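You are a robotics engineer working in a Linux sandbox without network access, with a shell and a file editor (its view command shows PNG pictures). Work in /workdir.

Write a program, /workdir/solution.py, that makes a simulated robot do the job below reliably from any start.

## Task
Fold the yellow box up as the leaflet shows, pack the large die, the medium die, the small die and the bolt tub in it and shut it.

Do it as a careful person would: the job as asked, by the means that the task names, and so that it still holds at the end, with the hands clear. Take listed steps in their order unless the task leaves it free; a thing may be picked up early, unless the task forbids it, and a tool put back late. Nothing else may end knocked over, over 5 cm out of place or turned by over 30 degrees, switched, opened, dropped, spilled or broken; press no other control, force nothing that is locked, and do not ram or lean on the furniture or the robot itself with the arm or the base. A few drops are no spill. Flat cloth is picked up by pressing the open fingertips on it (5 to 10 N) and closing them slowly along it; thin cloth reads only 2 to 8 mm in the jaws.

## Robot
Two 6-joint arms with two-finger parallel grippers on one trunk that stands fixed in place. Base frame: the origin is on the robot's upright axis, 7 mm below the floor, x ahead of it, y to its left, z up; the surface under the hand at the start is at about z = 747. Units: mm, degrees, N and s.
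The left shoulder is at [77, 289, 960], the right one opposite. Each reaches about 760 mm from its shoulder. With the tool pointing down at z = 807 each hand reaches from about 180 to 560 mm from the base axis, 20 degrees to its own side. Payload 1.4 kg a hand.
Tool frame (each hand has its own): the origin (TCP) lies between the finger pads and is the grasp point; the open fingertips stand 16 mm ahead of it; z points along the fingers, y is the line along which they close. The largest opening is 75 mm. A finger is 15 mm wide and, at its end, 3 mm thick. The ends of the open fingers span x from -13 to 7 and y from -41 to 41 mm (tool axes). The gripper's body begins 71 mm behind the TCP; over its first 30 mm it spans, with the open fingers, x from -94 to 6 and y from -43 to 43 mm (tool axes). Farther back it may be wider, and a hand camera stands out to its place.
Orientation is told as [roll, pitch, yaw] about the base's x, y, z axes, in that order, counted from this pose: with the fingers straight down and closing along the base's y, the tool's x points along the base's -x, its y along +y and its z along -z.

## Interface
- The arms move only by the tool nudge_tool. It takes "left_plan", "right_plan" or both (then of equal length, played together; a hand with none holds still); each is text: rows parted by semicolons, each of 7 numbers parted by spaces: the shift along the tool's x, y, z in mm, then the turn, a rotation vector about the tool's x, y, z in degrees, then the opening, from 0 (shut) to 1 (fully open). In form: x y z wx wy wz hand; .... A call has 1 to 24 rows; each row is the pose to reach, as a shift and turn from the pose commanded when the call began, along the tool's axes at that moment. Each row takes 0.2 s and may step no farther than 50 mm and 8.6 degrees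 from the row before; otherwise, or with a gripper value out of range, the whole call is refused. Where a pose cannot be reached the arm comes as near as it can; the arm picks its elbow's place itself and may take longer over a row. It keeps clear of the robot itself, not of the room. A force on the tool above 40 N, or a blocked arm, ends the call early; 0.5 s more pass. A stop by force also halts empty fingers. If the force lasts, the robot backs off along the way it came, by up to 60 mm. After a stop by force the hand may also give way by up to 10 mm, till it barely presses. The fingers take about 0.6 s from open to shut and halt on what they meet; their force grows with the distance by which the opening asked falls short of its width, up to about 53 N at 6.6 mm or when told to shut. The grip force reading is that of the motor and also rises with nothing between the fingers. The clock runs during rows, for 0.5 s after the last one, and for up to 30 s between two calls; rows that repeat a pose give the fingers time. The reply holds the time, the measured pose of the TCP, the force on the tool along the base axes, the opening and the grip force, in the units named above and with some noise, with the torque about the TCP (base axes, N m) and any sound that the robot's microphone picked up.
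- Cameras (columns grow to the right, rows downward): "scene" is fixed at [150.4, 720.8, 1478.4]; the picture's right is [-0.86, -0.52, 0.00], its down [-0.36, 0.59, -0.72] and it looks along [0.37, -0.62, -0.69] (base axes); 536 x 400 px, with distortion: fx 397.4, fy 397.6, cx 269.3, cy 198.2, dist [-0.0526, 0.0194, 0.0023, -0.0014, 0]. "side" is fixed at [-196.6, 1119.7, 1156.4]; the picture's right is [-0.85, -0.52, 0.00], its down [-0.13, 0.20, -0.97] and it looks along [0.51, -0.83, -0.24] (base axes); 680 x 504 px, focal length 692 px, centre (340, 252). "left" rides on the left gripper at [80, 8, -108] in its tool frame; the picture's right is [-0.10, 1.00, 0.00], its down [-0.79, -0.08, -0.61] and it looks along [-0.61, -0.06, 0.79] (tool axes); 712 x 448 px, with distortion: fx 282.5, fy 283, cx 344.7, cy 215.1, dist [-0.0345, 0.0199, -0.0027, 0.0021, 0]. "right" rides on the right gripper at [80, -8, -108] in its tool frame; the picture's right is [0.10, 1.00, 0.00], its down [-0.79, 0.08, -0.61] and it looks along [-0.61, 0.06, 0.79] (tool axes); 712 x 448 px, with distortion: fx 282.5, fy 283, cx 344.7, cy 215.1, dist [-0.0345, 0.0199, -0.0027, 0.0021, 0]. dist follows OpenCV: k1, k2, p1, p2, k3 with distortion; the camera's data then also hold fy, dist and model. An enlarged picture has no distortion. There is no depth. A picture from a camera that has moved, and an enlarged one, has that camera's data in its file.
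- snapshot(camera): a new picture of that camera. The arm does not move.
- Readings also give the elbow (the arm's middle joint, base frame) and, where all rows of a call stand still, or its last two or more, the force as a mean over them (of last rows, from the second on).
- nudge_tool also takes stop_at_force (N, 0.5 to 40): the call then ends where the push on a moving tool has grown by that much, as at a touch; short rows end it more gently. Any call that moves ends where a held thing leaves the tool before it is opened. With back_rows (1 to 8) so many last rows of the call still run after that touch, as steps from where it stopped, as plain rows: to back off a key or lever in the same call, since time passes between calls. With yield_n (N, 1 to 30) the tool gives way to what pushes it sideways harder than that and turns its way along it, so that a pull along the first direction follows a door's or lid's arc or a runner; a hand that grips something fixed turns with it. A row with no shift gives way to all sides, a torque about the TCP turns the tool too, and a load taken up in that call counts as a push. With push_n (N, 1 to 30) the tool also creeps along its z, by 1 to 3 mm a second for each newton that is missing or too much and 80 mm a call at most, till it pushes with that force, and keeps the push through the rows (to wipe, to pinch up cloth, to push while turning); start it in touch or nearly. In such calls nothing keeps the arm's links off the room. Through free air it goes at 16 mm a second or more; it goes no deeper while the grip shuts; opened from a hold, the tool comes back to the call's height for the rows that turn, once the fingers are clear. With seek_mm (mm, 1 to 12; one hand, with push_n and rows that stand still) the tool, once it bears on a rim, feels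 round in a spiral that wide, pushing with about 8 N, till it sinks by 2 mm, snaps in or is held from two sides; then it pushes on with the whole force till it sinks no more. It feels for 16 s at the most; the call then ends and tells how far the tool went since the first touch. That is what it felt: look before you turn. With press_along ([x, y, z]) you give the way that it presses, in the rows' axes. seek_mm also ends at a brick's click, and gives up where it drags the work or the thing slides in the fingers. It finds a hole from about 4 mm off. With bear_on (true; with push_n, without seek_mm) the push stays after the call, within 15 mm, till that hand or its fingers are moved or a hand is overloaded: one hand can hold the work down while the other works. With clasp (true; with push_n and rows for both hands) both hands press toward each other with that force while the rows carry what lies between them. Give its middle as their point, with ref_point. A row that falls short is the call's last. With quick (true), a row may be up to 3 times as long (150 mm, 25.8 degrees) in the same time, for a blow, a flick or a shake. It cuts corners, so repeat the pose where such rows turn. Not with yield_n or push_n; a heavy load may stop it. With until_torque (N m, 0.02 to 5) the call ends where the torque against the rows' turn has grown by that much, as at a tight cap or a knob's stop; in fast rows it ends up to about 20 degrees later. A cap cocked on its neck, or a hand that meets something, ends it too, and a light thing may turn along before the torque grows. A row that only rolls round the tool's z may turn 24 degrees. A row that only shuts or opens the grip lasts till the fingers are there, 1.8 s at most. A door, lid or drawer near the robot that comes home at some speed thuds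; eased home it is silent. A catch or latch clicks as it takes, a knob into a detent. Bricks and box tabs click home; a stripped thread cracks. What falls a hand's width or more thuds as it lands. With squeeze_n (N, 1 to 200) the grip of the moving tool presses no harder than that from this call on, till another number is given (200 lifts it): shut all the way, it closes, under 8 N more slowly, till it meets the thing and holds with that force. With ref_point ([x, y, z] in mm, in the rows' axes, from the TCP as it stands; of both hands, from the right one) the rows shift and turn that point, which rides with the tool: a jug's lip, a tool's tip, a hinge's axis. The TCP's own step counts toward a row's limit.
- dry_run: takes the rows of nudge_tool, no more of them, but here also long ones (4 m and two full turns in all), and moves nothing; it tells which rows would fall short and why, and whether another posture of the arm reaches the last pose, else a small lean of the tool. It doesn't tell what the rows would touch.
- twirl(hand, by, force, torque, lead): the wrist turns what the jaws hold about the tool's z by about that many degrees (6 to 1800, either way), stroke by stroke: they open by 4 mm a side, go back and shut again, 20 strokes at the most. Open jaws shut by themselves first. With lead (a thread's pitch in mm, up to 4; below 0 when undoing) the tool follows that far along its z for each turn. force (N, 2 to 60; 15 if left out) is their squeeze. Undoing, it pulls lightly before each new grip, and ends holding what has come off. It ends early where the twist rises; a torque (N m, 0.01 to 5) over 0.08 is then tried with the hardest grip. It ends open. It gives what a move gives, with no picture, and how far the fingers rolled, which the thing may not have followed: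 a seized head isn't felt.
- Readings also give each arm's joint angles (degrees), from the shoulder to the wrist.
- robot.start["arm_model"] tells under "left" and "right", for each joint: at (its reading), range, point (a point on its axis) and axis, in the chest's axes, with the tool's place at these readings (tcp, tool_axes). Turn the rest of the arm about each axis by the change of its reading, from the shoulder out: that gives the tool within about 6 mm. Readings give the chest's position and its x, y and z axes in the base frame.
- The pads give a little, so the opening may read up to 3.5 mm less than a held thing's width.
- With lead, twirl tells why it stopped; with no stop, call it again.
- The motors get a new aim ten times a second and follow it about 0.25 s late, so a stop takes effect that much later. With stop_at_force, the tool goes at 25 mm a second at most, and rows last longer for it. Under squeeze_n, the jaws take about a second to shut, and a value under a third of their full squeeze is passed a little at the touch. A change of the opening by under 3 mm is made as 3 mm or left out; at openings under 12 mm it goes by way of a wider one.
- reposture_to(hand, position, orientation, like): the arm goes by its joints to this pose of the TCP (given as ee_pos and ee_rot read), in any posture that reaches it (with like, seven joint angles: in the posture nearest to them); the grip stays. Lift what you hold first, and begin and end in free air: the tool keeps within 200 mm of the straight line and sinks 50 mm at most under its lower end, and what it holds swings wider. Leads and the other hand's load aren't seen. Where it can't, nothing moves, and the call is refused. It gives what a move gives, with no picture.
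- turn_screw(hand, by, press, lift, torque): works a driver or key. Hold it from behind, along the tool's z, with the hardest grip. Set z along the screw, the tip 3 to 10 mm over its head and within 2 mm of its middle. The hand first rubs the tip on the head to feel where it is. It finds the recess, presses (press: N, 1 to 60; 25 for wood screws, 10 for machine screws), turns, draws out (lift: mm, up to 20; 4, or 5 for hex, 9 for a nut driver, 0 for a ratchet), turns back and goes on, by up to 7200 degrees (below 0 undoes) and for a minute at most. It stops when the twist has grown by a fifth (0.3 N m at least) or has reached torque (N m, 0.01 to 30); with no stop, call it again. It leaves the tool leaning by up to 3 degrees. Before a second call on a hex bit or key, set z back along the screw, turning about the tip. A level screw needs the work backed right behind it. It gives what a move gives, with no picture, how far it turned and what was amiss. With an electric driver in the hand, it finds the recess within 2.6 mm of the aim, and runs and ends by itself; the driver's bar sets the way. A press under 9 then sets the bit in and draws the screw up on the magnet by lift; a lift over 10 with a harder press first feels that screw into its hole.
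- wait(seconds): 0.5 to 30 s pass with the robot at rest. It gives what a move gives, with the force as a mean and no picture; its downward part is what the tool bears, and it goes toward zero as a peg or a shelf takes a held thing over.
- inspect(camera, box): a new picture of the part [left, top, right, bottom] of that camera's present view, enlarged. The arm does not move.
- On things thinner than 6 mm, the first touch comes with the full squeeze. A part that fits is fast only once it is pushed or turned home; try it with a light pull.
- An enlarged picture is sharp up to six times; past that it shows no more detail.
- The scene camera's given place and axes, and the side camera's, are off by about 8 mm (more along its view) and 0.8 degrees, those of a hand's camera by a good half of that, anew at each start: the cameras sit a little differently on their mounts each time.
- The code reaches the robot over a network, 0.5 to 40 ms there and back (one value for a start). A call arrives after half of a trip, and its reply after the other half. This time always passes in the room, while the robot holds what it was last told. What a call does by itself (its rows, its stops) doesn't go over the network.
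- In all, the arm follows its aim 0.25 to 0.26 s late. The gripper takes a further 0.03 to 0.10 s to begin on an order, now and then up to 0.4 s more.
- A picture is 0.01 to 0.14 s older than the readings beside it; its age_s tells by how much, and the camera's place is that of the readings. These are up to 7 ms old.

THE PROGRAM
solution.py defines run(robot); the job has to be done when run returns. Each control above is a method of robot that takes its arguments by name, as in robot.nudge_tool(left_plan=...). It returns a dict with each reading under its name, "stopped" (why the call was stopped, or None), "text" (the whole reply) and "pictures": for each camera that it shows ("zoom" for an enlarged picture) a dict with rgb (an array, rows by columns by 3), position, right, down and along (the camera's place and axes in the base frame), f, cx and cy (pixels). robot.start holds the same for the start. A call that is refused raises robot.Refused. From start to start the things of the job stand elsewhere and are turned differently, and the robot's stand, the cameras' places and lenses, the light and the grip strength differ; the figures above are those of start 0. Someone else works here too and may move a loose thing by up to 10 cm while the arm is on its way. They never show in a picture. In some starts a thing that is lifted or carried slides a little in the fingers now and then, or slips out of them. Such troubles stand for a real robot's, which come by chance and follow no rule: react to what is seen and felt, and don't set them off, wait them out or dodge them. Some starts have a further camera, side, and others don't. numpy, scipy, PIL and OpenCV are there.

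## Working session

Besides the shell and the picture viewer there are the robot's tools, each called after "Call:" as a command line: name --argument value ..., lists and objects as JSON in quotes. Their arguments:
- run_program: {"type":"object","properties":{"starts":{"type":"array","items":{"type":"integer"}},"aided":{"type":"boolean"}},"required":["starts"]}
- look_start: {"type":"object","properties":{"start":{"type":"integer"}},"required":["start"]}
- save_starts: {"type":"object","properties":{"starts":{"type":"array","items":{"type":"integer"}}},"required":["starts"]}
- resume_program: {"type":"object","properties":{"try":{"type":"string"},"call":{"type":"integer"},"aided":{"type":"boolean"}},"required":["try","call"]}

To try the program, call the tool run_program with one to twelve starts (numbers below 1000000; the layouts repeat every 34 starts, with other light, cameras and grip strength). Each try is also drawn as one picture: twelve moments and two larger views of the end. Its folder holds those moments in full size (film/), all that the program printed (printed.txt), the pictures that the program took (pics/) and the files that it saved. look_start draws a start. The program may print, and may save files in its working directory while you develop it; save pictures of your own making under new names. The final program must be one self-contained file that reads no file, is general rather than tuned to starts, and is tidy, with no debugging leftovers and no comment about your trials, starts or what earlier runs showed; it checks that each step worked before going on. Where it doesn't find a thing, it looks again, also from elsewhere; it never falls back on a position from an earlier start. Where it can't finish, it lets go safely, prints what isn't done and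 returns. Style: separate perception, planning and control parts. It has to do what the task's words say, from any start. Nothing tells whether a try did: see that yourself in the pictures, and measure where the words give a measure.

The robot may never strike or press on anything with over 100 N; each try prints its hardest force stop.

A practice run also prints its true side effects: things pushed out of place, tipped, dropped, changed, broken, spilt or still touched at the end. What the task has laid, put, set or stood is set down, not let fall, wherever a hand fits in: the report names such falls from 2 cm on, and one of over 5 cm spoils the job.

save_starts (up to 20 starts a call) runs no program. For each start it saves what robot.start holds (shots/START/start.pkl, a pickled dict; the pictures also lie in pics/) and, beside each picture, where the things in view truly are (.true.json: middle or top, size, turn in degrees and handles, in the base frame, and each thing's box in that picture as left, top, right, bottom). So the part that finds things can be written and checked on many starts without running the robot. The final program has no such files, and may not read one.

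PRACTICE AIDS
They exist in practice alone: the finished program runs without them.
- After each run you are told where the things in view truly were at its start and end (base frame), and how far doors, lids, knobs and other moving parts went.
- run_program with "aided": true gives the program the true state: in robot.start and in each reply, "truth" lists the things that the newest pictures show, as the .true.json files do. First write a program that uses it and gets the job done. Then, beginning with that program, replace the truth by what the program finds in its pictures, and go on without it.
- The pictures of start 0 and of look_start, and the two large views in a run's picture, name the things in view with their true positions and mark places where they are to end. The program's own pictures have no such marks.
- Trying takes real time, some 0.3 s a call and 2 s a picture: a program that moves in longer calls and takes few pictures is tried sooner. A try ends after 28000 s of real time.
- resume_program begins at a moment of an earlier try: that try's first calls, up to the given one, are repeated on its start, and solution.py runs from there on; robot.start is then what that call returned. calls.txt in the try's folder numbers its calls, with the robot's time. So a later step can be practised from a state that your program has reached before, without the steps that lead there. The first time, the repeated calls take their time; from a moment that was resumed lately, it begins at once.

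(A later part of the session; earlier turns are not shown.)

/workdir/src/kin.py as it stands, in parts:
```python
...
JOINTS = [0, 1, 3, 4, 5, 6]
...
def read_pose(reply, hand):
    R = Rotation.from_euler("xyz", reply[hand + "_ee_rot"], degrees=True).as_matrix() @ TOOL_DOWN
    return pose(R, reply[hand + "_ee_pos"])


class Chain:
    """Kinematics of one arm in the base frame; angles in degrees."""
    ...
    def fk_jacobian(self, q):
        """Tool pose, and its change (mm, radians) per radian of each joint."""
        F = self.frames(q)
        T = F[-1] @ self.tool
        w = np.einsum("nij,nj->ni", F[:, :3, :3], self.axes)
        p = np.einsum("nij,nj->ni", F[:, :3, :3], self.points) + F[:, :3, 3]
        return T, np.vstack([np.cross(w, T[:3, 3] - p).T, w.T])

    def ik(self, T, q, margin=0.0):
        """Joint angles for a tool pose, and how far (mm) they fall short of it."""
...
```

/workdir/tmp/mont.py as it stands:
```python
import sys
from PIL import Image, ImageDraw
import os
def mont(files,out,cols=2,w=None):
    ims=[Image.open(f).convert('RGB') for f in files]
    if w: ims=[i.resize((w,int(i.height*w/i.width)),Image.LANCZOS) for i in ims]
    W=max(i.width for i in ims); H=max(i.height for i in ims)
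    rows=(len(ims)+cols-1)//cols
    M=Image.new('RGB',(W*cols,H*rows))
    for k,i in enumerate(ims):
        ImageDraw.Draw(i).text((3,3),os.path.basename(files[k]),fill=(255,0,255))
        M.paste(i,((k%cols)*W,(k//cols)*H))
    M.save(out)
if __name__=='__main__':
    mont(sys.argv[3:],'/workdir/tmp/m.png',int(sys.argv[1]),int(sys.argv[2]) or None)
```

```bash
cd /workdir; cd runs/004_start0; python3 ../../tmp/mont.py 2 0 pics/00[1-4]_zoom.png; cd ../..; cat > tmp/a1.py <<'E'
import sys,pickle; sys.path.insert(0,'src')
from kin import *
np.set_printoptions(precision=2,suppress=True,linewidth=200)
L=pickle.load(open('runs/004_start0/log.pkl','rb'))
ch=Chain(L[0][2],'left')
k=0
for i,(n,a,r) in enumerate(L):
    if n=='note' and 'q' in a:
        r=L[i-1][2]; T=read_pose(r,'left'); qj=np.array(r['left_joint angles'])[JOINTS]
        qm,_=ch.ik(T,qj)
        _,J=ch.fk_jacobian(qm); J=J.copy(); J[:3]/=1000
        tau=J.T@np.r_[r['left_wrist_force'],r['left_torque']]
        k+=1
        if k<=84: 
            j=(k-1)//14; print(j,'%.2f %.2f %.2f'%(a['q'][j],qm[j]-a['q'][j],tau[j]),end=' | ' if k%7 else '\n')
        else: print(qm-a['q'],T[:3,3]-a['cmd'][:3,3],tau,np.abs(qm-qj).max().round(2))
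E
python3 tmp/a1.py
```

```text
0 22.68 -0.13 -0.18 | 0 18.68 0.22 0.23 | 0 14.68 0.16 0.09 | 0 18.68 -0.23 0.03 | 0 19.18 -0.60 -0.22 | 0 19.68 -0.53 -0.09 | 0 20.18 -0.63 0.04
0 20.68 -0.39 0.02 | 0 21.68 -0.47 -0.08 | 0 21.18 -0.18 0.33 | 0 20.68 0.20 0.20 | 0 20.18 0.16 0.50 | 0 19.68 0.35 0.07 | 0 18.68 0.58 0.27
1 37.53 -1.17 0.15 | 1 33.53 1.72 0.31 | 1 29.53 1.17 0.22 | 1 33.53 -1.39 0.15 | 1 34.03 -1.28 0.59 | 1 34.53 -1.37 0.71 | 1 35.03 -1.15 0.46
1 35.53 -1.15 0.27 | 1 36.53 -1.31 0.24 | 1 36.03 -0.84 0.20 | 1 35.53 -0.39 0.02 | 1 35.03 0.08 0.60 | 1 34.53 0.58 0.56 | 1 33.53 1.56 0.73
2 92.69 -0.68 -1.41 | 2 88.69 0.91 0.42 | 2 84.69 0.82 0.94 | 2 88.69 -1.02 -1.62 | 2 89.19 -1.15 -0.97 | 2 89.69 -0.93 -1.88 | 2 90.19 -1.04 -2.04
2 90.69 -0.81 -1.46 | 2 91.69 -1.15 -1.89 | 2 91.19 -0.63 -1.22 | 2 90.69 -0.19 -0.42 | 2 90.19 0.37 -0.26 | 2 89.69 0.82 0.02 | 2 88.69 1.22 0.43
3 61.79 -1.69 -0.40 | 3 57.79 1.72 -0.23 | 3 53.79 1.97 0.02 | 3 57.79 -1.60 -0.26 | 3 58.29 -1.34 0.14 | 3 58.79 -1.54 -0.55 | 3 59.29 -1.63 -0.68
3 59.79 -1.59 -0.56 | 3 60.79 -1.73 -0.40 | 3 60.29 -0.81 0.14 | 3 59.79 -0.43 -0.13 | 3 59.29 -0.02 -0.46 | 3 58.79 0.54 -0.05 | 3 57.79 1.14 -0.17
4 94.00 -1.32 -0.20 | 4 90.00 1.41 -0.19 | 4 86.00 1.11 0.01 | 4 90.00 -1.40 -0.08 | 4 90.50 -0.88 -0.20 | 4 91.00 -0.97 -0.15 | 4 91.50 -1.03 -0.07
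4 92.00 -0.99 -0.13 | 4 93.00 -1.14 -0.18 | 4 92.50 -0.42 -0.00 | 4 92.00 -0.04 -0.14 | 4 91.50 0.36 -0.19 | 4 91.00 0.77 -0.12 | 4 90.00 0.91 -0.11
5 22.70 -1.44 -0.04 | 5 18.70 1.59 0.08 | 5 14.70 1.45 0.04 | 5 18.70 -1.44 -0.03 | 5 19.20 -1.10 -0.05 | 5 19.70 -0.98 -0.03 | 5 20.20 -1.01 -0.02
5 20.70 -1.21 0.01 | 5 21.70 -0.80 -0.05 | 5 21.20 -0.16 0.01 | 5 20.70 0.28 0.13 | 5 20.20 0.70 0.08 | 5 19.70 0.80 0.14 | 5 18.70 1.12 0.12
[ 0.41  1.41 -1.09  2.62  1.96  0.92] [-5.44  2.08 -6.39] [-0.26 -0.26 -1.57 -1.03  0.09  0.12] 0.07
[-0.4  -1.36  1.28 -1.88 -1.42 -1.56] [ 1.   -1.29  1.9 ] [-1.08  0.6   1.9   1.27  0.34 -0.28] 0.14
[ 0.59 -1.5   1.39 -2.19  1.58  2.02] [ 2.31 -0.86  1.9 ] [ 0.67  0.65  1.87  1.26 -0.12  0.17] 0.08
[-0.43 -1.62  1.7   1.24 -1.5  -2.01] [-12.13   2.46   3.49] [ 0.67  0.69  2.02  1.51 -0.26 -0.16] 0.09
[-0.02 -1.54  1.37 -1.97 -1.17  1.25] [ 3.15 -5.48  2.47] [-0.85  1.38  2.51  2.06 -0.01 -0.08] 0.18
[-0.23  2.1  -0.64  2.07  1.12 -1.4 ] [ -7.14   9.41 -16.22] [ 0.06 -0.74 -2.15 -2.13  0.05  0.12] 0.07
[ 0.67  2.01 -0.85  2.1  -0.84  2.45] [-10.    -5.52 -10.21] [ 0.65 -0.61 -1.68 -1.04 -0.24 -0.08] 0.11
[-0.48 -1.52  1.28  1.66  0.8  -1.99] [-6.81 11.24  4.46] [ 0.27  0.66  2.09  1.72 -0.05 -0.01] 0.16
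[ 0.2   1.4  -0.87 -1.28  2.1  -0.74] [ 9.15  2.33 -7.34] [-0.25 -0.99 -2.4  -1.75  0.15 -0.07] 0.13
[-0.27 -1.32  0.85 -1.95 -1.38  1.51] [ 3.82 -4.58  2.8 ] [-0.05  0.24  1.48  1.34 -0.04  0.11] 0.19
[ 0.32  1.92 -0.47  1.85  0.86 -2.02] [ -8.48  -1.2  -15.3 ] [-0.7  -0.48 -1.91 -1.55  0.2   0.19] 0.13
[-13.04  -1.89  -7.06   3.25 -17.32  28.33] [13.43 40.4  25.74] [-0.21  0.42  1.03  1.4  -0.02  0.06] 0.25
[ -8.91 -16.15  30.59 -25.88 -10.53  32.45] [ 2.57 32.41  8.43] [-0.63 -0.48 -1.67 -1.04  0.22  0.21] 0.12
[ -1.11  -2.33   2.02  -6.3  -12.07  42.06] [-12.04 -55.7    2.78] [-0.66 -0.15 -1.57 -1.2   0.24 -0.04] 0.09
[ -2.76  -9.23  14.41  -6.99 -23.37  30.43] [-25.37 -58.03   1.33] [ 0.35  0.42  1.55  1.03  0.1  -0.28] 0.21
[-12.47   6.26 -24.72  16.33 -12.94  32.47] [50.95 29.18 44.78] [-0.    1.46  2.25  2.03 -0.04 -0.2 ] 0.64
[ 1.26 -2.63  3.01  4.99  0.13 42.72] [ -7.23 -10.13   4.61] [ 0.21 -0.21 -1.51 -0.99 -0.08  0.1 ] 0.13
[ -3.64 -17.1   29.04 -19.73  -6.87  40.47] [-36.56  -8.33   0.65] [-0.3  -0.28 -0.03  0.09  0.08  0.05] 0.18
[ -6.9  -14.43  27.   -13.92 -18.33  31.59] [-43.53  -4.57  -3.78] [ 0.09  0.41  1.69  1.14  0.02 -0.28] 0.12
[-13.72  -7.86   6.36  -9.46 -24.81  18.7 ] [42.78 11.61 22.61] [ 0.43  0.31  1.67  1.43 -0.07 -0.31] 0.31
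[-16.55 -17.82  30.99 -20.71 -12.65  27.47] [ 14.22 109.81  26.71] [ 0.14 -0.31  0.3   0.45 -0.1   0.01] 0.21
[ -8.6   -6.19  21.41 -15.02  -6.03  37.13] [-36.41  39.85 -28.09] [ 0.23 -0.19 -1.46 -0.84 -0.11  0.23] 0.18
[ -5.48  -6.8   20.67 -23.79 -10.77  35.44] [  3.6    5.57 -12.86] [-0.44 -0.01 -1.17 -0.8   0.33  0.13] 0.09
[-14.3  -10.01  11.6  -11.58 -22.45  24.46] [22.44 11.51 10.31] [ 0.08  0.8   2.07  1.41  0.07 -0.22] 0.16
[ -9.05  -4.24  11.53 -14.94   3.93  36.6 ] [-2.05 58.46 -7.35] [ 0.41  0.06 -1.24 -0.75 -0.16  0.12] 0.07
[-14.65 -12.39  18.71 -12.91 -15.64  24.54] [ 3.75 53.53  6.63] [ 0.43  0.87  2.24  1.53 -0.02 -0.32] 0.08
[-13.41 -13.13  21.23 -14.19 -18.49  27.1 ] [-40.8   27.82 -14.5 ] [-0.12 -0.78 -0.57  0.02  0.06  0.03] 0.11
[-15.69 -22.95  48.63 -45.51 -13.27  28.91] [11.5  88.35 16.71] [-0.07 -0.86 -1.02 -0.42 -0.04  0.05] 0.16
[ -9.88 -11.18  36.56 -34.46 -21.01  28.45] [-37.02   2.22 -32.28] [-0.49  0.53 -0.71 -0.69  0.43  0.06] 0.07
[-13.41 -16.09  33.61 -26.28 -25.44  24.15] [-20.36   5.54 -14.37] [ 0.27  0.45  1.7   1.15 -0.08 -0.19] 0.11
```

View /workdir/tmp/m.png

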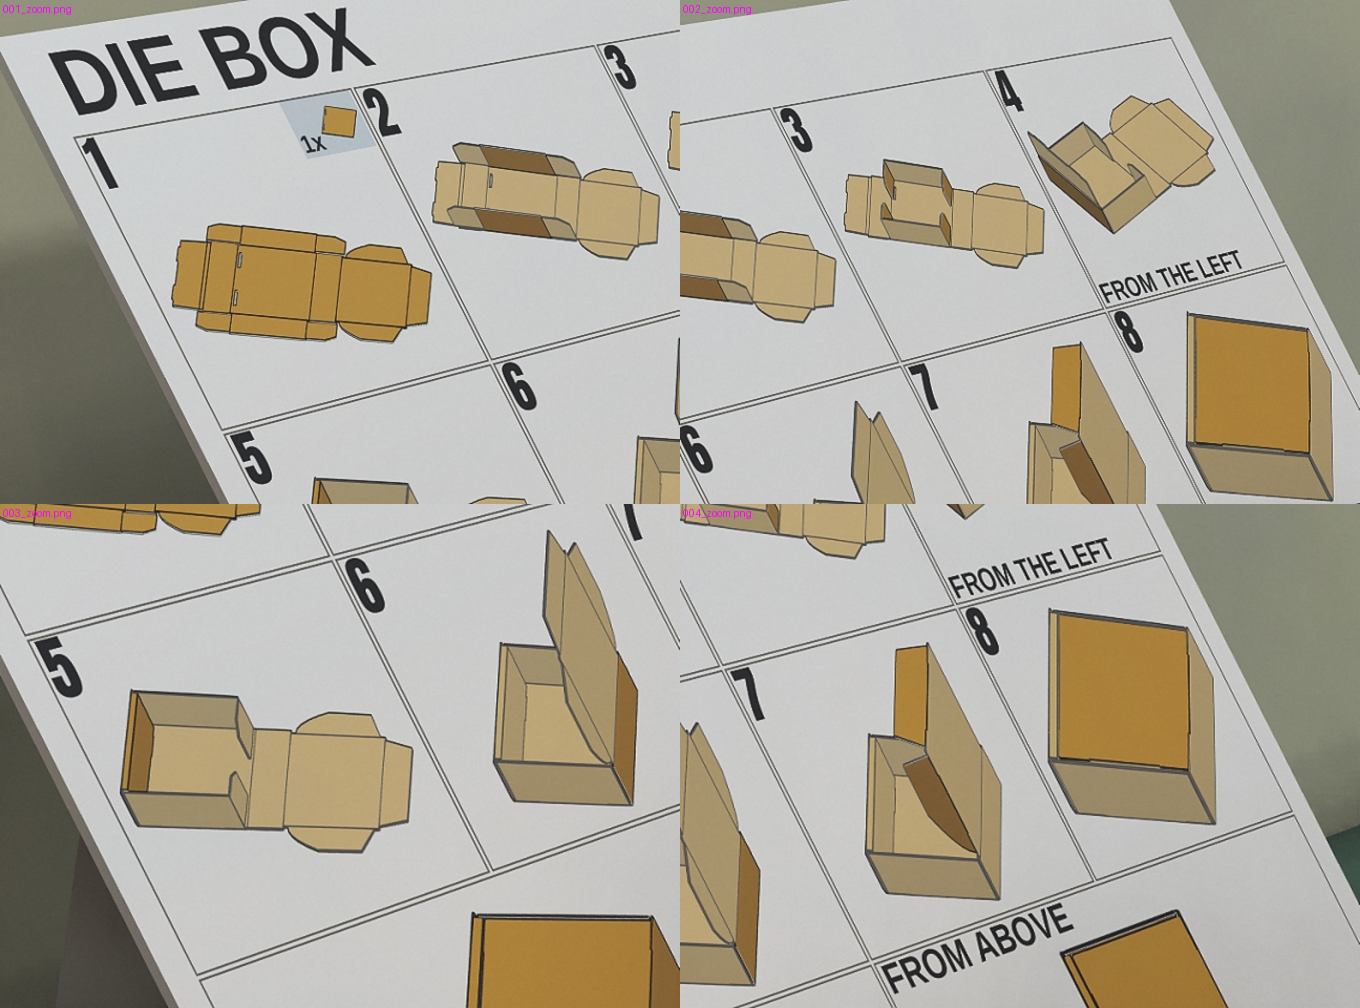

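```bash
cd /workdir; cat > tmp/a2.py <<'E'
import sys,pickle; sys.path.insert(0,'src')
from kin import *
np.set_printoptions(precision=2,suppress=True,linewidth=200)
L=pickle.load(open('runs/004_start0/log.pkl','rb'))
base=set(L[6][2].keys()) if L[6][2] else set(L[5][2].keys())
k=0
for i,(n,a,r) in enumerate(L):
    if n=='nudge_tool':
        k+=1
        ex={x:r[x] for x in r if x not in base}
        if k>=94 and k<100 or r['stopped'] or ex: print(k,r['t'],r['stopped'],ex,len(a['left_plan'].split(';')),L[i+1][1]['q'],L[i+1][1]['cmd'][:3,3],r['left_joint angles'])
E
python3 tmp/a2.py; ls runs/004_start0/pics | wc -l
```

```text
1 2.0 None {"left joints allow a turn about the tool's z of": [140.0, -100.0]} 2 [22.68 33.53 88.69 57.79 90.   18.7 ] [390.11 146.62 860.  ] [22.6, 33.5, 0.0, 89.3, 59.3, 89.8, 19.5]
2 2.9 None {"left joints allow a turn about the tool's z of": [140.0, -100.0]} 2 [18.68 33.53 88.69 57.79 90.   18.7 ] [399.99 170.   860.  ] [18.9, 33.4, 0.0, 89.5, 59.2, 89.9, 19.4]
3 3.9 None {"left joints allow a turn about the tool's z of": [140.0, -100.0]} 2 [14.68 33.53 88.69 57.79 90.   18.7 ] [408.23 194.02 860.  ] [14.9, 33.3, 0.0, 89.7, 59.1, 89.9, 19.3]
4 5.0 None {"left joints allow a turn about the tool's z of": [140.0, -100.0]} 2 [18.68 33.53 88.69 57.79 90.   18.7 ] [399.99 170.   860.  ] [18.5, 33.4, 0.0, 89.4, 59.2, 89.8, 19.3]
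5 5.8 None {"left joints allow a turn about the tool's z of": [140.0, -100.0]} 1 [19.18 33.53 88.69 57.79 90.   18.7 ] [398.85 167.05 860.  ] [18.6, 33.4, 0.0, 89.4, 59.0, 89.8, 19.3]
6 6.5 None {"left joints allow a turn about the tool's z of": [140.0, -100.0]} 1 [19.68 33.53 88.69 57.79 90.   18.7 ] [397.67 164.1  860.  ] [19.2, 33.4, 0.0, 89.3, 59.0, 89.8, 19.3]
7 7.2 None {"left joints allow a turn about the tool's z of": [140.0, -100.0]} 1 [20.18 33.53 88.69 57.79 90.   18.7 ] [396.48 161.16 860.  ] [19.6, 33.4, 0.0, 89.3, 59.0, 89.8, 19.3]
8 8.0 None {"left joints allow a turn about the tool's z of": [140.0, -100.0]} 1 [20.68 33.53 88.69 57.79 90.   18.7 ] [395.25 158.23 860.  ] [20.3, 33.4, 0.0, 89.3, 59.0, 89.8, 19.3]
9 8.7 None {"left joints allow a turn about the tool's z of": [140.0, -100.0]} 1 [21.68 33.53 88.69 57.79 90.   18.7 ] [392.73 152.4  860.  ] [21.2, 33.5, 0.0, 89.2, 59.1, 89.8, 19.3]
10 9.4 None {"left joints allow a turn about the tool's z of": [140.0, -100.0]} 1 [21.18 33.53 88.69 57.79 90.   18.7 ] [394.   155.31 860.  ] [21.0, 33.4, 0.0, 89.2, 59.0, 89.7, 19.3]
11 10.2 None {"left joints allow a turn about the tool's z of": [140.0, -100.0]} 1 [20.68 33.53 88.69 57.79 90.   18.7 ] [395.25 158.23 860.  ] [20.9, 33.4, 0.0, 89.3, 59.0, 89.8, 19.2]
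12 10.9 None {"left joints allow a turn about the tool's z of": [140.0, -100.0]} 1 [20.18 33.53 88.69 57.79 90.   18.7 ] [396.48 161.16 860.  ] [20.4, 33.4, 0.0, 89.3, 59.0, 89.8, 19.1]
13 11.6 None {"left joints allow a turn about the tool's z of": [140.0, -100.0]} 1 [19.68 33.53 88.69 57.79 90.   18.7 ] [397.67 164.1  860.  ] [20.0, 33.4, 0.0, 89.3, 59.0, 89.8, 19.1]
14 12.3 None {"left joints allow a turn about the tool's z of": [140.0, -100.0]} 1 [18.68 33.53 88.69 57.79 90.   18.7 ] [399.99 170.   860.  ] [19.2, 33.4, 0.0, 89.3, 59.0, 89.9, 19.1]
15 13.3 None {"left joints allow a turn about the tool's z of": [140.0, -100.0]} 2 [18.68 37.53 88.69 57.79 90.   18.7 ] [392.59 172.51 836.29] [19.1, 36.4, 0.0, 89.3, 58.9, 89.8, 19.1]
16 14.2 None {"left joints allow a turn about the tool's z of": [140.0, -100.0]} 2 [18.68 33.53 88.69 57.79 90.   18.7 ] [399.99 170.   860.  ] [19.0, 35.3, 0.0, 89.2, 59.0, 89.8, 19.1]
17 15.2 None {"left joints allow a turn about the tool's z of": [140.0, -100.0]} 2 [18.68 29.53 88.69 57.79 90.   18.7 ] [405.81 168.03 884.2 ] [19.0, 30.7, 0.0, 89.1, 58.9, 89.9, 19.1]
18 16.1 None {"left joints allow a turn about the tool's z of": [140.0, -100.0]} 2 [18.68 33.53 88.69 57.79 90.   18.7 ] [399.99 170.   860.  ] [19.0, 32.2, 0.0, 89.2, 58.8, 89.9, 19.1]
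19 16.9 None {"left joints allow a turn about the tool's z of": [140.0, -100.0]} 1 [18.68 34.03 88.69 57.79 90.   18.7 ] [399.15 170.29 857.01] [19.1, 32.8, 0.0, 89.2, 58.8, 89.9, 19.1]
20 17.6 None {"left joints allow a turn about the tool's z of": [140.0, -100.0]} 1 [18.68 34.53 88.69 57.79 90.   18.7 ] [398.29 170.58 854.02] [19.0, 33.2, 0.0, 89.2, 58.7, 89.8, 19.1]
21 18.4 None {"left joints allow a turn about the tool's z of": [140.0, -100.0]} 1 [18.68 35.03 88.69 57.79 90.   18.7 ] [397.4  170.88 851.04] [19.0, 34.0, 0.0, 89.2, 58.8, 89.8, 19.1]
22 19.1 None {"left joints allow a turn about the tool's z of": [140.0, -100.0]} 1 [18.68 35.53 88.69 57.79 90.   18.7 ] [396.49 171.19 848.08] [19.0, 34.4, 0.0, 89.3, 58.8, 89.8, 19.1]
23 19.8 None {"left joints allow a turn about the tool's z of": [140.0, -100.0]} 1 [18.68 36.53 88.69 57.79 90.   18.7 ] [394.59 171.84 842.16] [19.0, 35.3, 0.0, 89.3, 58.7, 89.8, 19.1]
24 20.6 None {"left joints allow a turn about the tool's z of": [140.0, -100.0]} 1 [18.68 36.03 88.69 57.79 90.   18.7 ] [395.55 171.51 845.12] [19.0, 35.3, 0.0, 89.3, 58.8, 89.8, 19.1]
25 21.3 None {"left joints allow a turn about the tool's z of": [140.0, -100.0]} 1 [18.68 35.53 88.69 57.79 90.   18.7 ] [396.49 171.19 848.08] [19.0, 35.2, 0.0, 89.3, 58.8, 89.8, 19.1]
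26 22.2 None {"left joints allow a turn about the tool's z of": [140.0, -100.0]} 1 [18.68 35.03 88.69 57.79 90.   18.7 ] [397.4  170.88 851.04] [19.0, 35.2, 0.0, 89.0, 58.9, 89.8, 19.1]
27 22.9 None {"left joints allow a turn about the tool's z of": [140.0, -100.0]} 1 [18.68 34.53 88.69 57.79 90.   18.7 ] [398.29 170.58 854.02] [19.0, 35.2, 0.0, 89.0, 58.8, 89.8, 19.1]
28 23.7 None {"left joints allow a turn about the tool's z of": [140.0, -100.0]} 1 [18.68 33.53 88.69 57.79 90.   18.7 ] [399.99 170.   860.  ] [19.0, 35.1, 0.0, 89.0, 58.9, 89.9, 19.1]
29 24.6 None {"left joints allow a turn about the tool's z of": [140.0, -100.0]} 2 [18.68 33.53 92.69 57.79 90.   18.7 ] [378.38 177.32 846.99] [19.1, 35.2, 0.0, 91.9, 58.8, 89.8, 19.1]
30 25.6 None {"left joints allow a turn about the tool's z of": [140.0, -100.0]} 2 [18.68 33.53 88.69 57.79 90.   18.7 ] [399.99 170.   860.  ] [19.0, 35.1, 0.0, 89.6, 58.7, 89.8, 19.1]
31 26.5 None {"left joints allow a turn about the tool's z of": [140.0, -100.0]} 2 [18.68 33.53 84.69 57.79 90.   18.7 ] [420.69 163.   874.56] [19.0, 35.1, 0.0, 85.3, 58.6, 89.9, 19.1]
32 27.5 None {"left joints allow a turn about the tool's z of": [140.0, -100.0]} 2 [18.68 33.53 88.69 57.79 90.   18.7 ] [399.99 170.   860.  ] [19.0, 35.1, 0.0, 87.6, 58.7, 89.8, 19.1]
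33 28.4 None {"left joints allow a turn about the tool's z of": [140.0, -100.0]} 1 [18.68 33.53 89.19 57.79 90.   18.7 ] [397.34 170.9  858.29] [19.0, 35.1, 0.0, 87.9, 58.7, 89.8, 19.1]
34 29.2 None {"left joints allow a turn about the tool's z of": [140.0, -100.0]} 1 [18.68 33.53 89.69 57.79 90.   18.7 ] [394.67 171.81 856.6 ] [19.0, 35.1, 0.0, 88.6, 58.7, 89.8, 19.1]
35 30.0 None {"left joints allow a turn about the tool's z of": [140.0, -100.0]} 1 [18.68 33.53 90.19 57.79 90.   18.7 ] [391.99 172.71 854.94] [19.0, 35.1, 0.0, 89.0, 58.7, 89.9, 19.1]
36 30.8 None {"left joints allow a turn about the tool's z of": [140.0, -100.0]} 1 [18.68 33.53 90.69 57.79 90.   18.7 ] [389.3  173.63 853.3 ] [19.0, 35.1, 0.0, 89.8, 58.7, 89.9, 19.1]
37 31.6 None {"left joints allow a turn about the tool's z of": [140.0, -100.0]} 1 [18.68 33.53 91.69 57.79 90.   18.7 ] [383.87 175.46 850.1 ] [19.0, 35.2, 0.0, 90.4, 58.8, 89.8, 19.1]
38 32.3 None {"left joints allow a turn about the tool's z of": [140.0, -100.0]} 1 [18.68 33.53 91.19 57.79 90.   18.7 ] [386.59 174.54 851.68] [19.0, 35.1, 0.0, 90.4, 58.8, 89.8, 19.1]
39 33.0 None {"left joints allow a turn about the tool's z of": [140.0, -100.0]} 1 [18.68 33.53 90.69 57.79 90.   18.7 ] [389.3  173.63 853.3 ] [19.0, 35.2, 0.0, 90.4, 58.8, 89.8, 19.1]
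40 33.7 None {"left joints allow a turn about the tool's z of": [140.0, -100.0]} 1 [18.68 33.53 90.19 57.79 90.   18.7 ] [391.99 172.71 854.94] [19.0, 35.1, 0.0, 90.4, 58.8, 89.8, 19.1]
41 34.5 None {"left joints allow a turn about the tool's z of": [140.0, -100.0]} 1 [18.68 33.53 89.69 57.79 90.   18.7 ] [394.67 171.81 856.6 ] [19.0, 35.1, 0.0, 90.4, 58.7, 89.8, 19.1]
42 35.2 None {"left joints allow a turn about the tool's z of": [140.0, -100.0]} 1 [18.68 33.53 88.69 57.79 90.   18.7 ] [399.99 170.   860.  ] [19.0, 35.1, 0.0, 89.9, 58.7, 89.9, 19.1]
43 36.2 None {"left joints allow a turn about the tool's z of": [140.0, -100.0]} 1 [18.68 33.53 88.69 61.79 90.   18.7 ] [384.21 175.35 863.49] [19.0, 35.1, 0.0, 89.8, 60.2, 89.8, 19.1]
44 36.9 None {"left joints allow a turn about the tool's z of": [140.0, -100.0]} 1 [18.68 33.53 88.69 57.79 90.   18.7 ] [399.99 170.   860.  ] [19.0, 35.1, 0.0, 89.8, 59.5, 89.8, 19.1]
45 37.7 None {"left joints allow a turn about the tool's z of": [140.0, -100.0]} 1 [18.68 33.53 88.69 53.79 90.   18.7 ] [415.97 164.6  857.68] [19.0, 35.1, 0.0, 89.7, 55.8, 89.9, 19.1]
46 38.5 None {"left joints allow a turn about the tool's z of": [140.0, -100.0]} 1 [18.68 33.53 88.69 57.79 90.   18.7 ] [399.99 170.   860.  ] [19.0, 35.1, 0.0, 89.6, 56.3, 89.9, 19.1]
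47 39.3 None {"left joints allow a turn about the tool's z of": [140.0, -100.0]} 1 [18.68 33.53 88.69 58.29 90.   18.7 ] [398.01 170.68 860.37] [19.0, 35.1, 0.0, 89.6, 57.0, 89.8, 19.1]
48 40.0 None {"left joints allow a turn about the tool's z of": [140.0, -100.0]} 1 [18.68 33.53 88.69 58.79 90.   18.7 ] [396.03 171.35 860.76] [19.0, 35.1, 0.0, 89.5, 57.3, 89.8, 19.1]
49 40.7 None {"left joints allow a turn about the tool's z of": [140.0, -100.0]} 1 [18.68 33.53 88.69 59.29 90.   18.7 ] [394.05 172.02 861.17] [19.0, 35.1, 0.0, 89.5, 57.7, 89.8, 19.1]
50 41.4 None {"left joints allow a turn about the tool's z of": [140.0, -100.0]} 1 [18.68 33.53 88.69 59.79 90.   18.7 ] [392.07 172.69 861.6 ] [19.0, 35.1, 0.0, 89.5, 58.3, 89.8, 19.1]
51 42.2 None {"left joints allow a turn about the tool's z of": [140.0, -100.0]} 1 [18.68 33.53 88.69 60.79 90.   18.7 ] [388.13 174.02 862.51] [19.0, 35.1, 0.0, 89.5, 59.1, 89.8, 19.1]
52 42.9 None {"left joints allow a turn about the tool's z of": [140.0, -100.0]} 1 [18.68 33.53 88.69 60.29 90.   18.7 ] [390.1  173.35 862.04] [19.0, 35.1, 0.0, 89.5, 59.5, 89.8, 19.1]
53 43.6 None {"left joints allow a turn about the tool's z of": [140.0, -100.0]} 1 [18.68 33.53 88.69 59.79 90.   18.7 ] [392.07 172.69 861.6 ] [19.0, 35.1, 0.0, 89.5, 59.4, 89.8, 19.1]
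54 44.4 None {"left joints allow a turn about the tool's z of": [140.0, -100.0]} 1 [18.68 33.53 88.69 59.29 90.   18.7 ] [394.05 172.02 861.17] [19.0, 35.1, 0.0, 89.5, 59.4, 89.8, 19.1]
55 45.1 None {"left joints allow a turn about the tool's z of": [140.0, -100.0]} 1 [18.68 33.53 88.69 58.79 90.   18.7 ] [396.03 171.35 860.76] [19.0, 35.1, 0.0, 89.4, 59.3, 89.8, 19.1]
56 45.8 None {"left joints allow a turn about the tool's z of": [140.0, -100.0]} 1 [18.68 33.53 88.69 57.79 90.   18.7 ] [399.99 170.   860.  ] [19.0, 35.1, 0.0, 89.4, 59.0, 89.8, 19.1]
57 46.6 None {"left joints allow a turn about the tool's z of": [140.0, -100.0]} 1 [18.68 33.53 88.69 57.79 94.   18.7 ] [403.72 181.03 859.42] [19.0, 35.1, 0.0, 89.4, 59.0, 92.7, 19.1]
58 47.3 None {"left joints allow a turn about the tool's z of": [140.0, -100.0]} 1 [18.68 33.53 88.69 57.79 90.   18.7 ] [399.99 170.   860.  ] [19.0, 35.1, 0.0, 89.4, 59.0, 91.5, 19.1]
59 48.2 None {"left joints allow a turn about the tool's z of": [140.0, -100.0]} 1 [18.68 33.53 88.69 57.79 86.   18.7 ] [396.28 159.05 861.39] [19.0, 35.1, 0.0, 89.4, 58.9, 87.1, 19.1]
60 48.9 None {"left joints allow a turn about the tool's z of": [140.0, -100.0]} 1 [18.68 33.53 88.69 57.79 90.   18.7 ] [399.99 170.   860.  ] [19.0, 35.1, 0.0, 89.4, 59.0, 88.6, 19.1]
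61 49.7 None {"left joints allow a turn about the tool's z of": [140.0, -100.0]} 1 [18.68 33.53 88.69 57.79 90.5  18.7 ] [400.46 171.38 859.88] [19.0, 35.1, 0.0, 89.4, 58.8, 89.6, 19.1]
62 50.4 None {"left joints allow a turn about the tool's z of": [140.0, -100.0]} 1 [18.68 33.53 88.69 57.79 91.   18.7 ] [400.92 172.76 859.78] [19.0, 35.1, 0.0, 89.3, 58.9, 90.1, 19.1]
63 51.1 None {"left joints allow a turn about the tool's z of": [140.0, -100.0]} 1 [18.68 33.53 88.69 57.79 91.5  18.7 ] [401.39 174.13 859.69] [19.0, 35.1, 0.0, 89.3, 58.9, 90.5, 19.1]
64 51.9 None {"left joints allow a turn about the tool's z of": [140.0, -100.0]} 1 [18.68 33.53 88.69 57.79 92.   18.7 ] [401.86 175.51 859.61] [19.0, 35.1, 0.0, 89.2, 58.9, 91.0, 19.1]
65 52.6 None {"left joints allow a turn about the tool's z of": [140.0, -100.0]} 1 [18.68 33.53 88.69 57.79 93.   18.7 ] [402.79 178.27 859.49] [19.0, 35.1, 0.0, 89.2, 58.8, 91.9, 19.1]
66 53.3 None {"left joints allow a turn about the tool's z of": [140.0, -100.0]} 1 [18.68 33.53 88.69 57.79 92.5  18.7 ] [402.32 176.89 859.54] [19.0, 35.1, 0.0, 89.2, 58.8, 92.1, 19.1]
67 54.0 None {"left joints allow a turn about the tool's z of": [140.0, -100.0]} 1 [18.68 33.53 88.69 57.79 92.   18.7 ] [401.86 175.51 859.61] [19.0, 35.1, 0.0, 89.2, 58.8, 92.0, 19.1]
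68 54.8 None {"left joints allow a turn about the tool's z of": [140.0, -100.0]} 1 [18.68 33.53 88.69 57.79 91.5  18.7 ] [401.39 174.13 859.69] [19.0, 35.1, 0.0, 89.2, 58.9, 91.9, 19.1]
69 55.5 None {"left joints allow a turn about the tool's z of": [140.0, -100.0]} 1 [18.68 33.53 88.69 57.79 91.   18.7 ] [400.92 172.76 859.78] [19.0, 35.1, 0.0, 89.2, 58.8, 91.8, 19.1]
70 56.2 None {"left joints allow a turn about the tool's z of": [140.0, -100.0]} 1 [18.68 33.53 88.69 57.79 90.   18.7 ] [399.99 170.   860.  ] [19.0, 35.1, 0.0, 89.2, 58.8, 91.0, 19.1]
71 57.0 None {"left joints allow a turn about the tool's z of": [140.0, -90.0]} 1 [18.68 33.53 88.69 57.79 90.   22.7 ] [400.1  166.93 860.  ] [19.0, 35.1, 0.0, 89.2, 58.8, 90.8, 21.3]
72 57.7 None {"left joints allow a turn about the tool's z of": [140.0, -100.0]} 1 [18.68 33.53 88.69 57.79 90.   18.7 ] [399.99 170.   860.  ] [19.0, 35.1, 0.0, 89.2, 58.8, 90.9, 20.2]
73 58.5 None {"left joints allow a turn about the tool's z of": [140.0, -100.0]} 1 [18.68 33.53 88.69 57.79 90.   14.7 ] [400.1  173.08 860.  ] [19.0, 35.1, 0.0, 89.2, 58.8, 90.7, 16.2]
74 59.2 None {"left joints allow a turn about the tool's z of": [140.0, -100.0]} 1 [18.68 33.53 88.69 57.79 90.   18.7 ] [399.99 170.   860.  ] [19.0, 35.1, 0.0, 89.2, 58.8, 90.7, 17.2]
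75 60.0 None {"left joints allow a turn about the tool's z of": [140.0, -100.0]} 1 [18.68 33.53 88.69 57.79 90.   19.2 ] [400.   169.62 860.  ] [19.0, 35.1, 0.0, 89.2, 58.8, 90.7, 18.1]
76 60.7 None {"left joints allow a turn about the tool's z of": [140.0, -100.0]} 1 [18.68 33.53 88.69 57.79 90.   19.7 ] [400.   169.24 860.  ] [19.0, 35.1, 0.0, 89.2, 58.8, 90.7, 18.7]
77 61.5 None {"left joints allow a turn about the tool's z of": [140.0, -100.0]} 1 [18.68 33.53 88.69 57.79 90.   20.2 ] [400.01 168.85 860.  ] [19.0, 35.1, 0.0, 89.2, 58.8, 90.7, 19.1]
78 62.2 None {"left joints allow a turn about the tool's z of": [140.0, -100.0]} 1 [18.68 33.53 88.69 57.79 90.   20.7 ] [400.02 168.47 860.  ] [19.0, 35.1, 0.0, 89.2, 58.7, 90.7, 19.5]
79 62.9 None {"left joints allow a turn about the tool's z of": [140.0, -100.0]} 1 [18.68 33.53 88.69 57.79 90.   21.7 ] [400.06 167.7  860.  ] [19.0, 35.1, 0.0, 89.2, 58.7, 90.7, 20.9]
80 63.6 None {"left joints allow a turn about the tool's z of": [140.0, -100.0]} 1 [18.68 33.53 88.69 57.79 90.   21.2 ] [400.04 168.08 860.  ] [19.0, 35.1, 0.0, 89.2, 58.7, 90.7, 21.0]
81 64.5 None {"left joints allow a turn about the tool's z of": [140.0, -100.0]} 1 [18.68 33.53 88.69 57.79 90.   20.7 ] [400.02 168.47 860.  ] [19.0, 35.1, 0.0, 89.2, 58.6, 90.7, 21.0]
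82 65.2 None {"left joints allow a turn about the tool's z of": [140.0, -100.0]} 1 [18.68 33.53 88.69 57.79 90.   20.2 ] [400.01 168.85 860.  ] [19.0, 35.1, 0.0, 89.2, 58.6, 90.7, 20.9]
83 65.9 None {"left joints allow a turn about the tool's z of": [140.0, -100.0]} 1 [18.68 33.53 88.69 57.79 90.   19.7 ] [400.   169.24 860.  ] [19.0, 35.1, 0.0, 89.2, 58.6, 90.7, 20.5]
84 66.7 None {"left joints allow a turn about the tool's z of": [140.0, -100.0]} 1 [18.68 33.53 88.69 57.79 90.   18.7 ] [399.99 170.   860.  ] [19.1, 35.1, 0.0, 89.2, 58.6, 90.7, 19.9]
85 68.4 None {"left joints allow a turn about the tool's z of": [140.0, -100.0]} 6 [ -2.18   6.77 120.88  27.45  73.49  16.75] [402.64 253.32 893.89] [-1.8, 8.2, 0.0, 119.8, 30.1, 75.4, 17.6]
86 71.1 None {"left joints allow a turn about the tool's z of": [190.0, -50.0]} 10 [ 13.09  26.77  97.86  53.07 120.61  65.46] [428.1  265.79 867.9 ] [12.7, 25.5, 0.0, 99.0, 51.3, 119.2, 63.9]
87 75.1 None {"left joints allow a turn about the tool's z of": [90.0, -150.0]} 17 [  3.92  31.3   90.46  56.57  63.26 -26.45] [419.89 217.66 875.3 ] [4.5, 29.8, 0.0, 91.8, 54.3, 64.8, -24.4]
88 77.7 None {"left joints allow a turn about the tool's z of": [160.0, -80.0]} 10 [ 9.18 36.34 87.99 33.51 83.29 34.57] [515.43 181.34 851.71] [8.8, 34.8, 0.0, 89.6, 34.8, 81.8, 32.5]
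89 80.1 None {"left joints allow a turn about the tool's z of": [140.0, -100.0]} 9 [ 20.58  60.11  47.6   84.71 108.76  19.6 ] [457.25 192.88 852.53] [20.6, 58.6, 0.0, 48.8, 82.8, 107.5, 20.8]
90 82.1 None {"left joints allow a turn about the tool's z of": [150.0, -80.0]} 7 [20.66 53.78 50.07 59.42 94.53 32.43] [542.44 106.79 873.62] [20.5, 55.9, 0.0, 49.4, 61.5, 95.7, 31.1]
91 85.3 None {"left joints allow a turn about the tool's z of": [70.0, -170.0]} 13 [ 14.74  30.3  102.46  39.59 102.61 -44.74] [438.3  269.12 834.11] [15.4, 32.3, 0.0, 101.5, 41.8, 101.7, -42.3]
92 87.8 None {"left joints allow a turn about the tool's z of": [120.0, -120.0]} 10 [21.45 45.15 75.98 34.95 86.92 -1.35] [527.41 107.66 833.64] [21.0, 43.7, 0.0, 77.1, 36.6, 87.7, -3.4]
93 89.0 None {"left joints allow a turn about the tool's z of": [120.0, -120.0]} 3 [14.94 35.36 84.31 37.74 70.14  1.57] [492.85 124.67 877.04] [15.2, 36.8, 0.0, 83.3, 36.5, 72.2, 0.8]
94 91.2 None {"left joints allow a turn about the tool's z of": [90.0, -150.0]} 8 [ 16.25  42.42  68.04  79.39  87.25 -25.58] [416.88 207.28 894.9 ] [16.0, 41.2, 0.0, 68.7, 77.5, 85.9, -24.0]
95 95.3 None {"left joints allow a turn about the tool's z of": [180.0, -60.0]} 18 [-10.94  41.51  72.7   52.14  68.02  53.46] [538.18 295.3  897.  ] [-10.6, 43.5, 0.0, 72.1, 54.1, 68.9, 51.5]
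96 98.9 None {'left hand out of reach, approached as far as the arm can': 'row 14 (row 14: joint 4 at its end (1 is at the shoulder); short by 4.0 mm and 3.0 degrees)', "left joints allow a turn about the tool's z of": [120.0, -120.0]} 21 [ 24.64  70.85  28.01  80.8  111.36 -26.11] [531.57 170.   846.26] [11.6, 69.1, 0.0, 20.7, 84.2, 94.1, 2.2]
97 102.9 None {"left joints allow a turn about the tool's z of": [210.0, -30.0]} 17 [ 9.02 42.65 67.73 64.68 77.34 52.57] [486.23 160.69 895.17] [0.2, 26.5, 0.0, 98.2, 38.9, 66.8, 85.1]
98 107.3 None {"left joints allow a turn about the tool's z of": [110.0, -130.0]} 19 [ 18.3   27.16 106.07  42.16  93.45 -46.11] [404.54 229.8  831.12] [17.2, 24.9, 0.0, 108.0, 35.9, 81.4, -4.0]
99 111.5 None {"left joints allow a turn about the tool's z of": [210.0, -30.0]} 18 [ 11.02  39.51  86.7   63.91 111.17  50.85] [410.57 260.33 834.67] [8.3, 30.4, 0.0, 100.9, 57.0, 87.8, 81.3]
100 114.0 None {"left joints allow a turn about the tool's z of": [160.0, -70.0]} 10 [ 31.09  50.76  64.06  56.52 115.04  10.03] [489.95 114.72 846.92] [18.6, 57.3, 0.0, 38.7, 73.2, 102.1, 42.5]
101 117.2 None {"left joints allow a turn about the tool's z of": [230.0, -10.0]} 13 [ 14.21  15.02 116.32  23.08 101.4   62.46] [446.13 196.53 868.79] [15.5, 12.4, 0.0, 119.2, 28.1, 101.5, 105.2]
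102 118.8 None {"left joints allow a turn about the tool's z of": [210.0, -30.0]} 4 [ 1.12 28.24 93.74 45.25 87.7  44.06] [466.06 254.53 873.85] [-2.4, 11.2, 0.0, 122.6, 25.6, 80.9, 84.6]
103 120.3 None {"left joints allow a turn about the tool's z of": [230.0, -10.0]} 5 [  5.44  42.12  77.75  57.3  105.19  69.71] [495.03 262.07 840.18] [-1.4, 27.7, 0.0, 104.7, 43.5, 86.9, 101.3]
104 122.3 None {'left hand out of reach, approached as far as the arm can': 'row 7 (row 7: joint 6 at its end (1 is at the shoulder); short by 19.0 mm and 2.0 degrees)', "left joints allow a turn about the tool's z of": [80.0, 0.0]} 8 [ 27.88  46.41  68.95  84.63 113.59  98.31] [409.52 145.19 860.09] [14.2, 38.7, 0.0, 75.0, 75.4, 88.8, 117.0]
105 124.5 None {"left joints allow a turn about the tool's z of": [220.0, -20.0]} 8 [16.41 58.68 47.82 62.84 96.19 68.59] [559.18 128.99 842.79] [-0.1, 41.0, 0.0, 78.6, 42.2, 83.5, 96.0]
106 126.3 None {"left joints allow a turn about the tool's z of": [210.0, -20.0]} 6 [  6.95  28.85 103.17  21.99  96.32  52.8 ] [507.21 228.65 841.69] [-1.6, 22.7, 0.0, 124.4, 7.1, 90.4, 90.0]
107 127.8 None {"left joints allow a turn about the tool's z of": [240.0, 0.0]} 5 [  7.7   22.94 108.88  37.78  93.72  73.83] [430.   218.13 843.66] [2.3, 16.2, 0.0, 129.5, 14.0, 83.0, 109.3]
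108 130.6 None {"left joints allow a turn about the tool's z of": [190.0, -50.0]} 11 [ 25.14  41.87  72.15  75.56 111.91  39.11] [411.56 174.99 882.09] [10.9, 32.0, 0.0, 83.6, 64.1, 89.5, 63.6]
109 133.8 None {"left joints allow a turn about the tool's z of": [120.0, -120.0]} 13 [ 18.07  27.71 106.92  13.05  87.06 -36.26] [501.45 174.14 841.45] [9.1, 23.4, 0.0, 118.4, -1.9, 91.0, 0.3]
110 137.2 None {"left joints allow a turn about the tool's z of": [200.0, -40.0]} 14 [ 20.05  40.28  71.07  63.75 109.57  45.15] [473.65 176.87 885.27] [5.4, 27.9, 0.0, 89.7, 50.9, 94.0, 69.7]
111 140.5 None {"left joints allow a turn about the tool's z of": [120.0, -120.0]} 13 [ 15.96  44.51  70.66  64.98 107.24 -29.51] [477.   253.38 872.2 ] [2.6, 31.4, 0.0, 91.8, 50.9, 88.8, -2.3]
112 143.9 None {"left joints allow a turn about the tool's z of": [190.0, -50.0]} 14 [ 8.33 62.12 43.63 68.45 68.06 32.46] [533.6  145.45 852.79] [-7.3, 39.2, 0.0, 92.1, 23.0, 54.8, 61.3]
113 146.3 None {"left joints allow a turn about the tool's z of": [220.0, -20.0]} 9 [-2.02 39.1  85.47 55.25 88.57 67.18] [467.62 269.38 836.08] [-11.9, 27.9, 0.0, 122.0, 20.8, 67.6, 95.7]
114 148.4 None {"left joints allow a turn about the tool's z of": [190.0, -50.0]} 8 [  8.07  50.89  63.99  75.52 100.92  38.06] [451.56 249.16 845.77] [-5.3, 34.8, 0.0, 97.5, 49.3, 75.4, 62.2]
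114
```

```bash
cd /workdir; cd runs/004_start0/pics; ls *left.png | tail -32 | head -12 | tr '\n' ' '; python3 /workdir/tmp/mont.py 3 600 $(ls *left.png | tail -32 | head -12)
```

```text
119_left.png 122_left.png 124_left.png 127_left.png 129_left.png 132_left.png 134_left.png 137_left.png 139_left.png 141_left.png 144_left.png 146_left.png 
```

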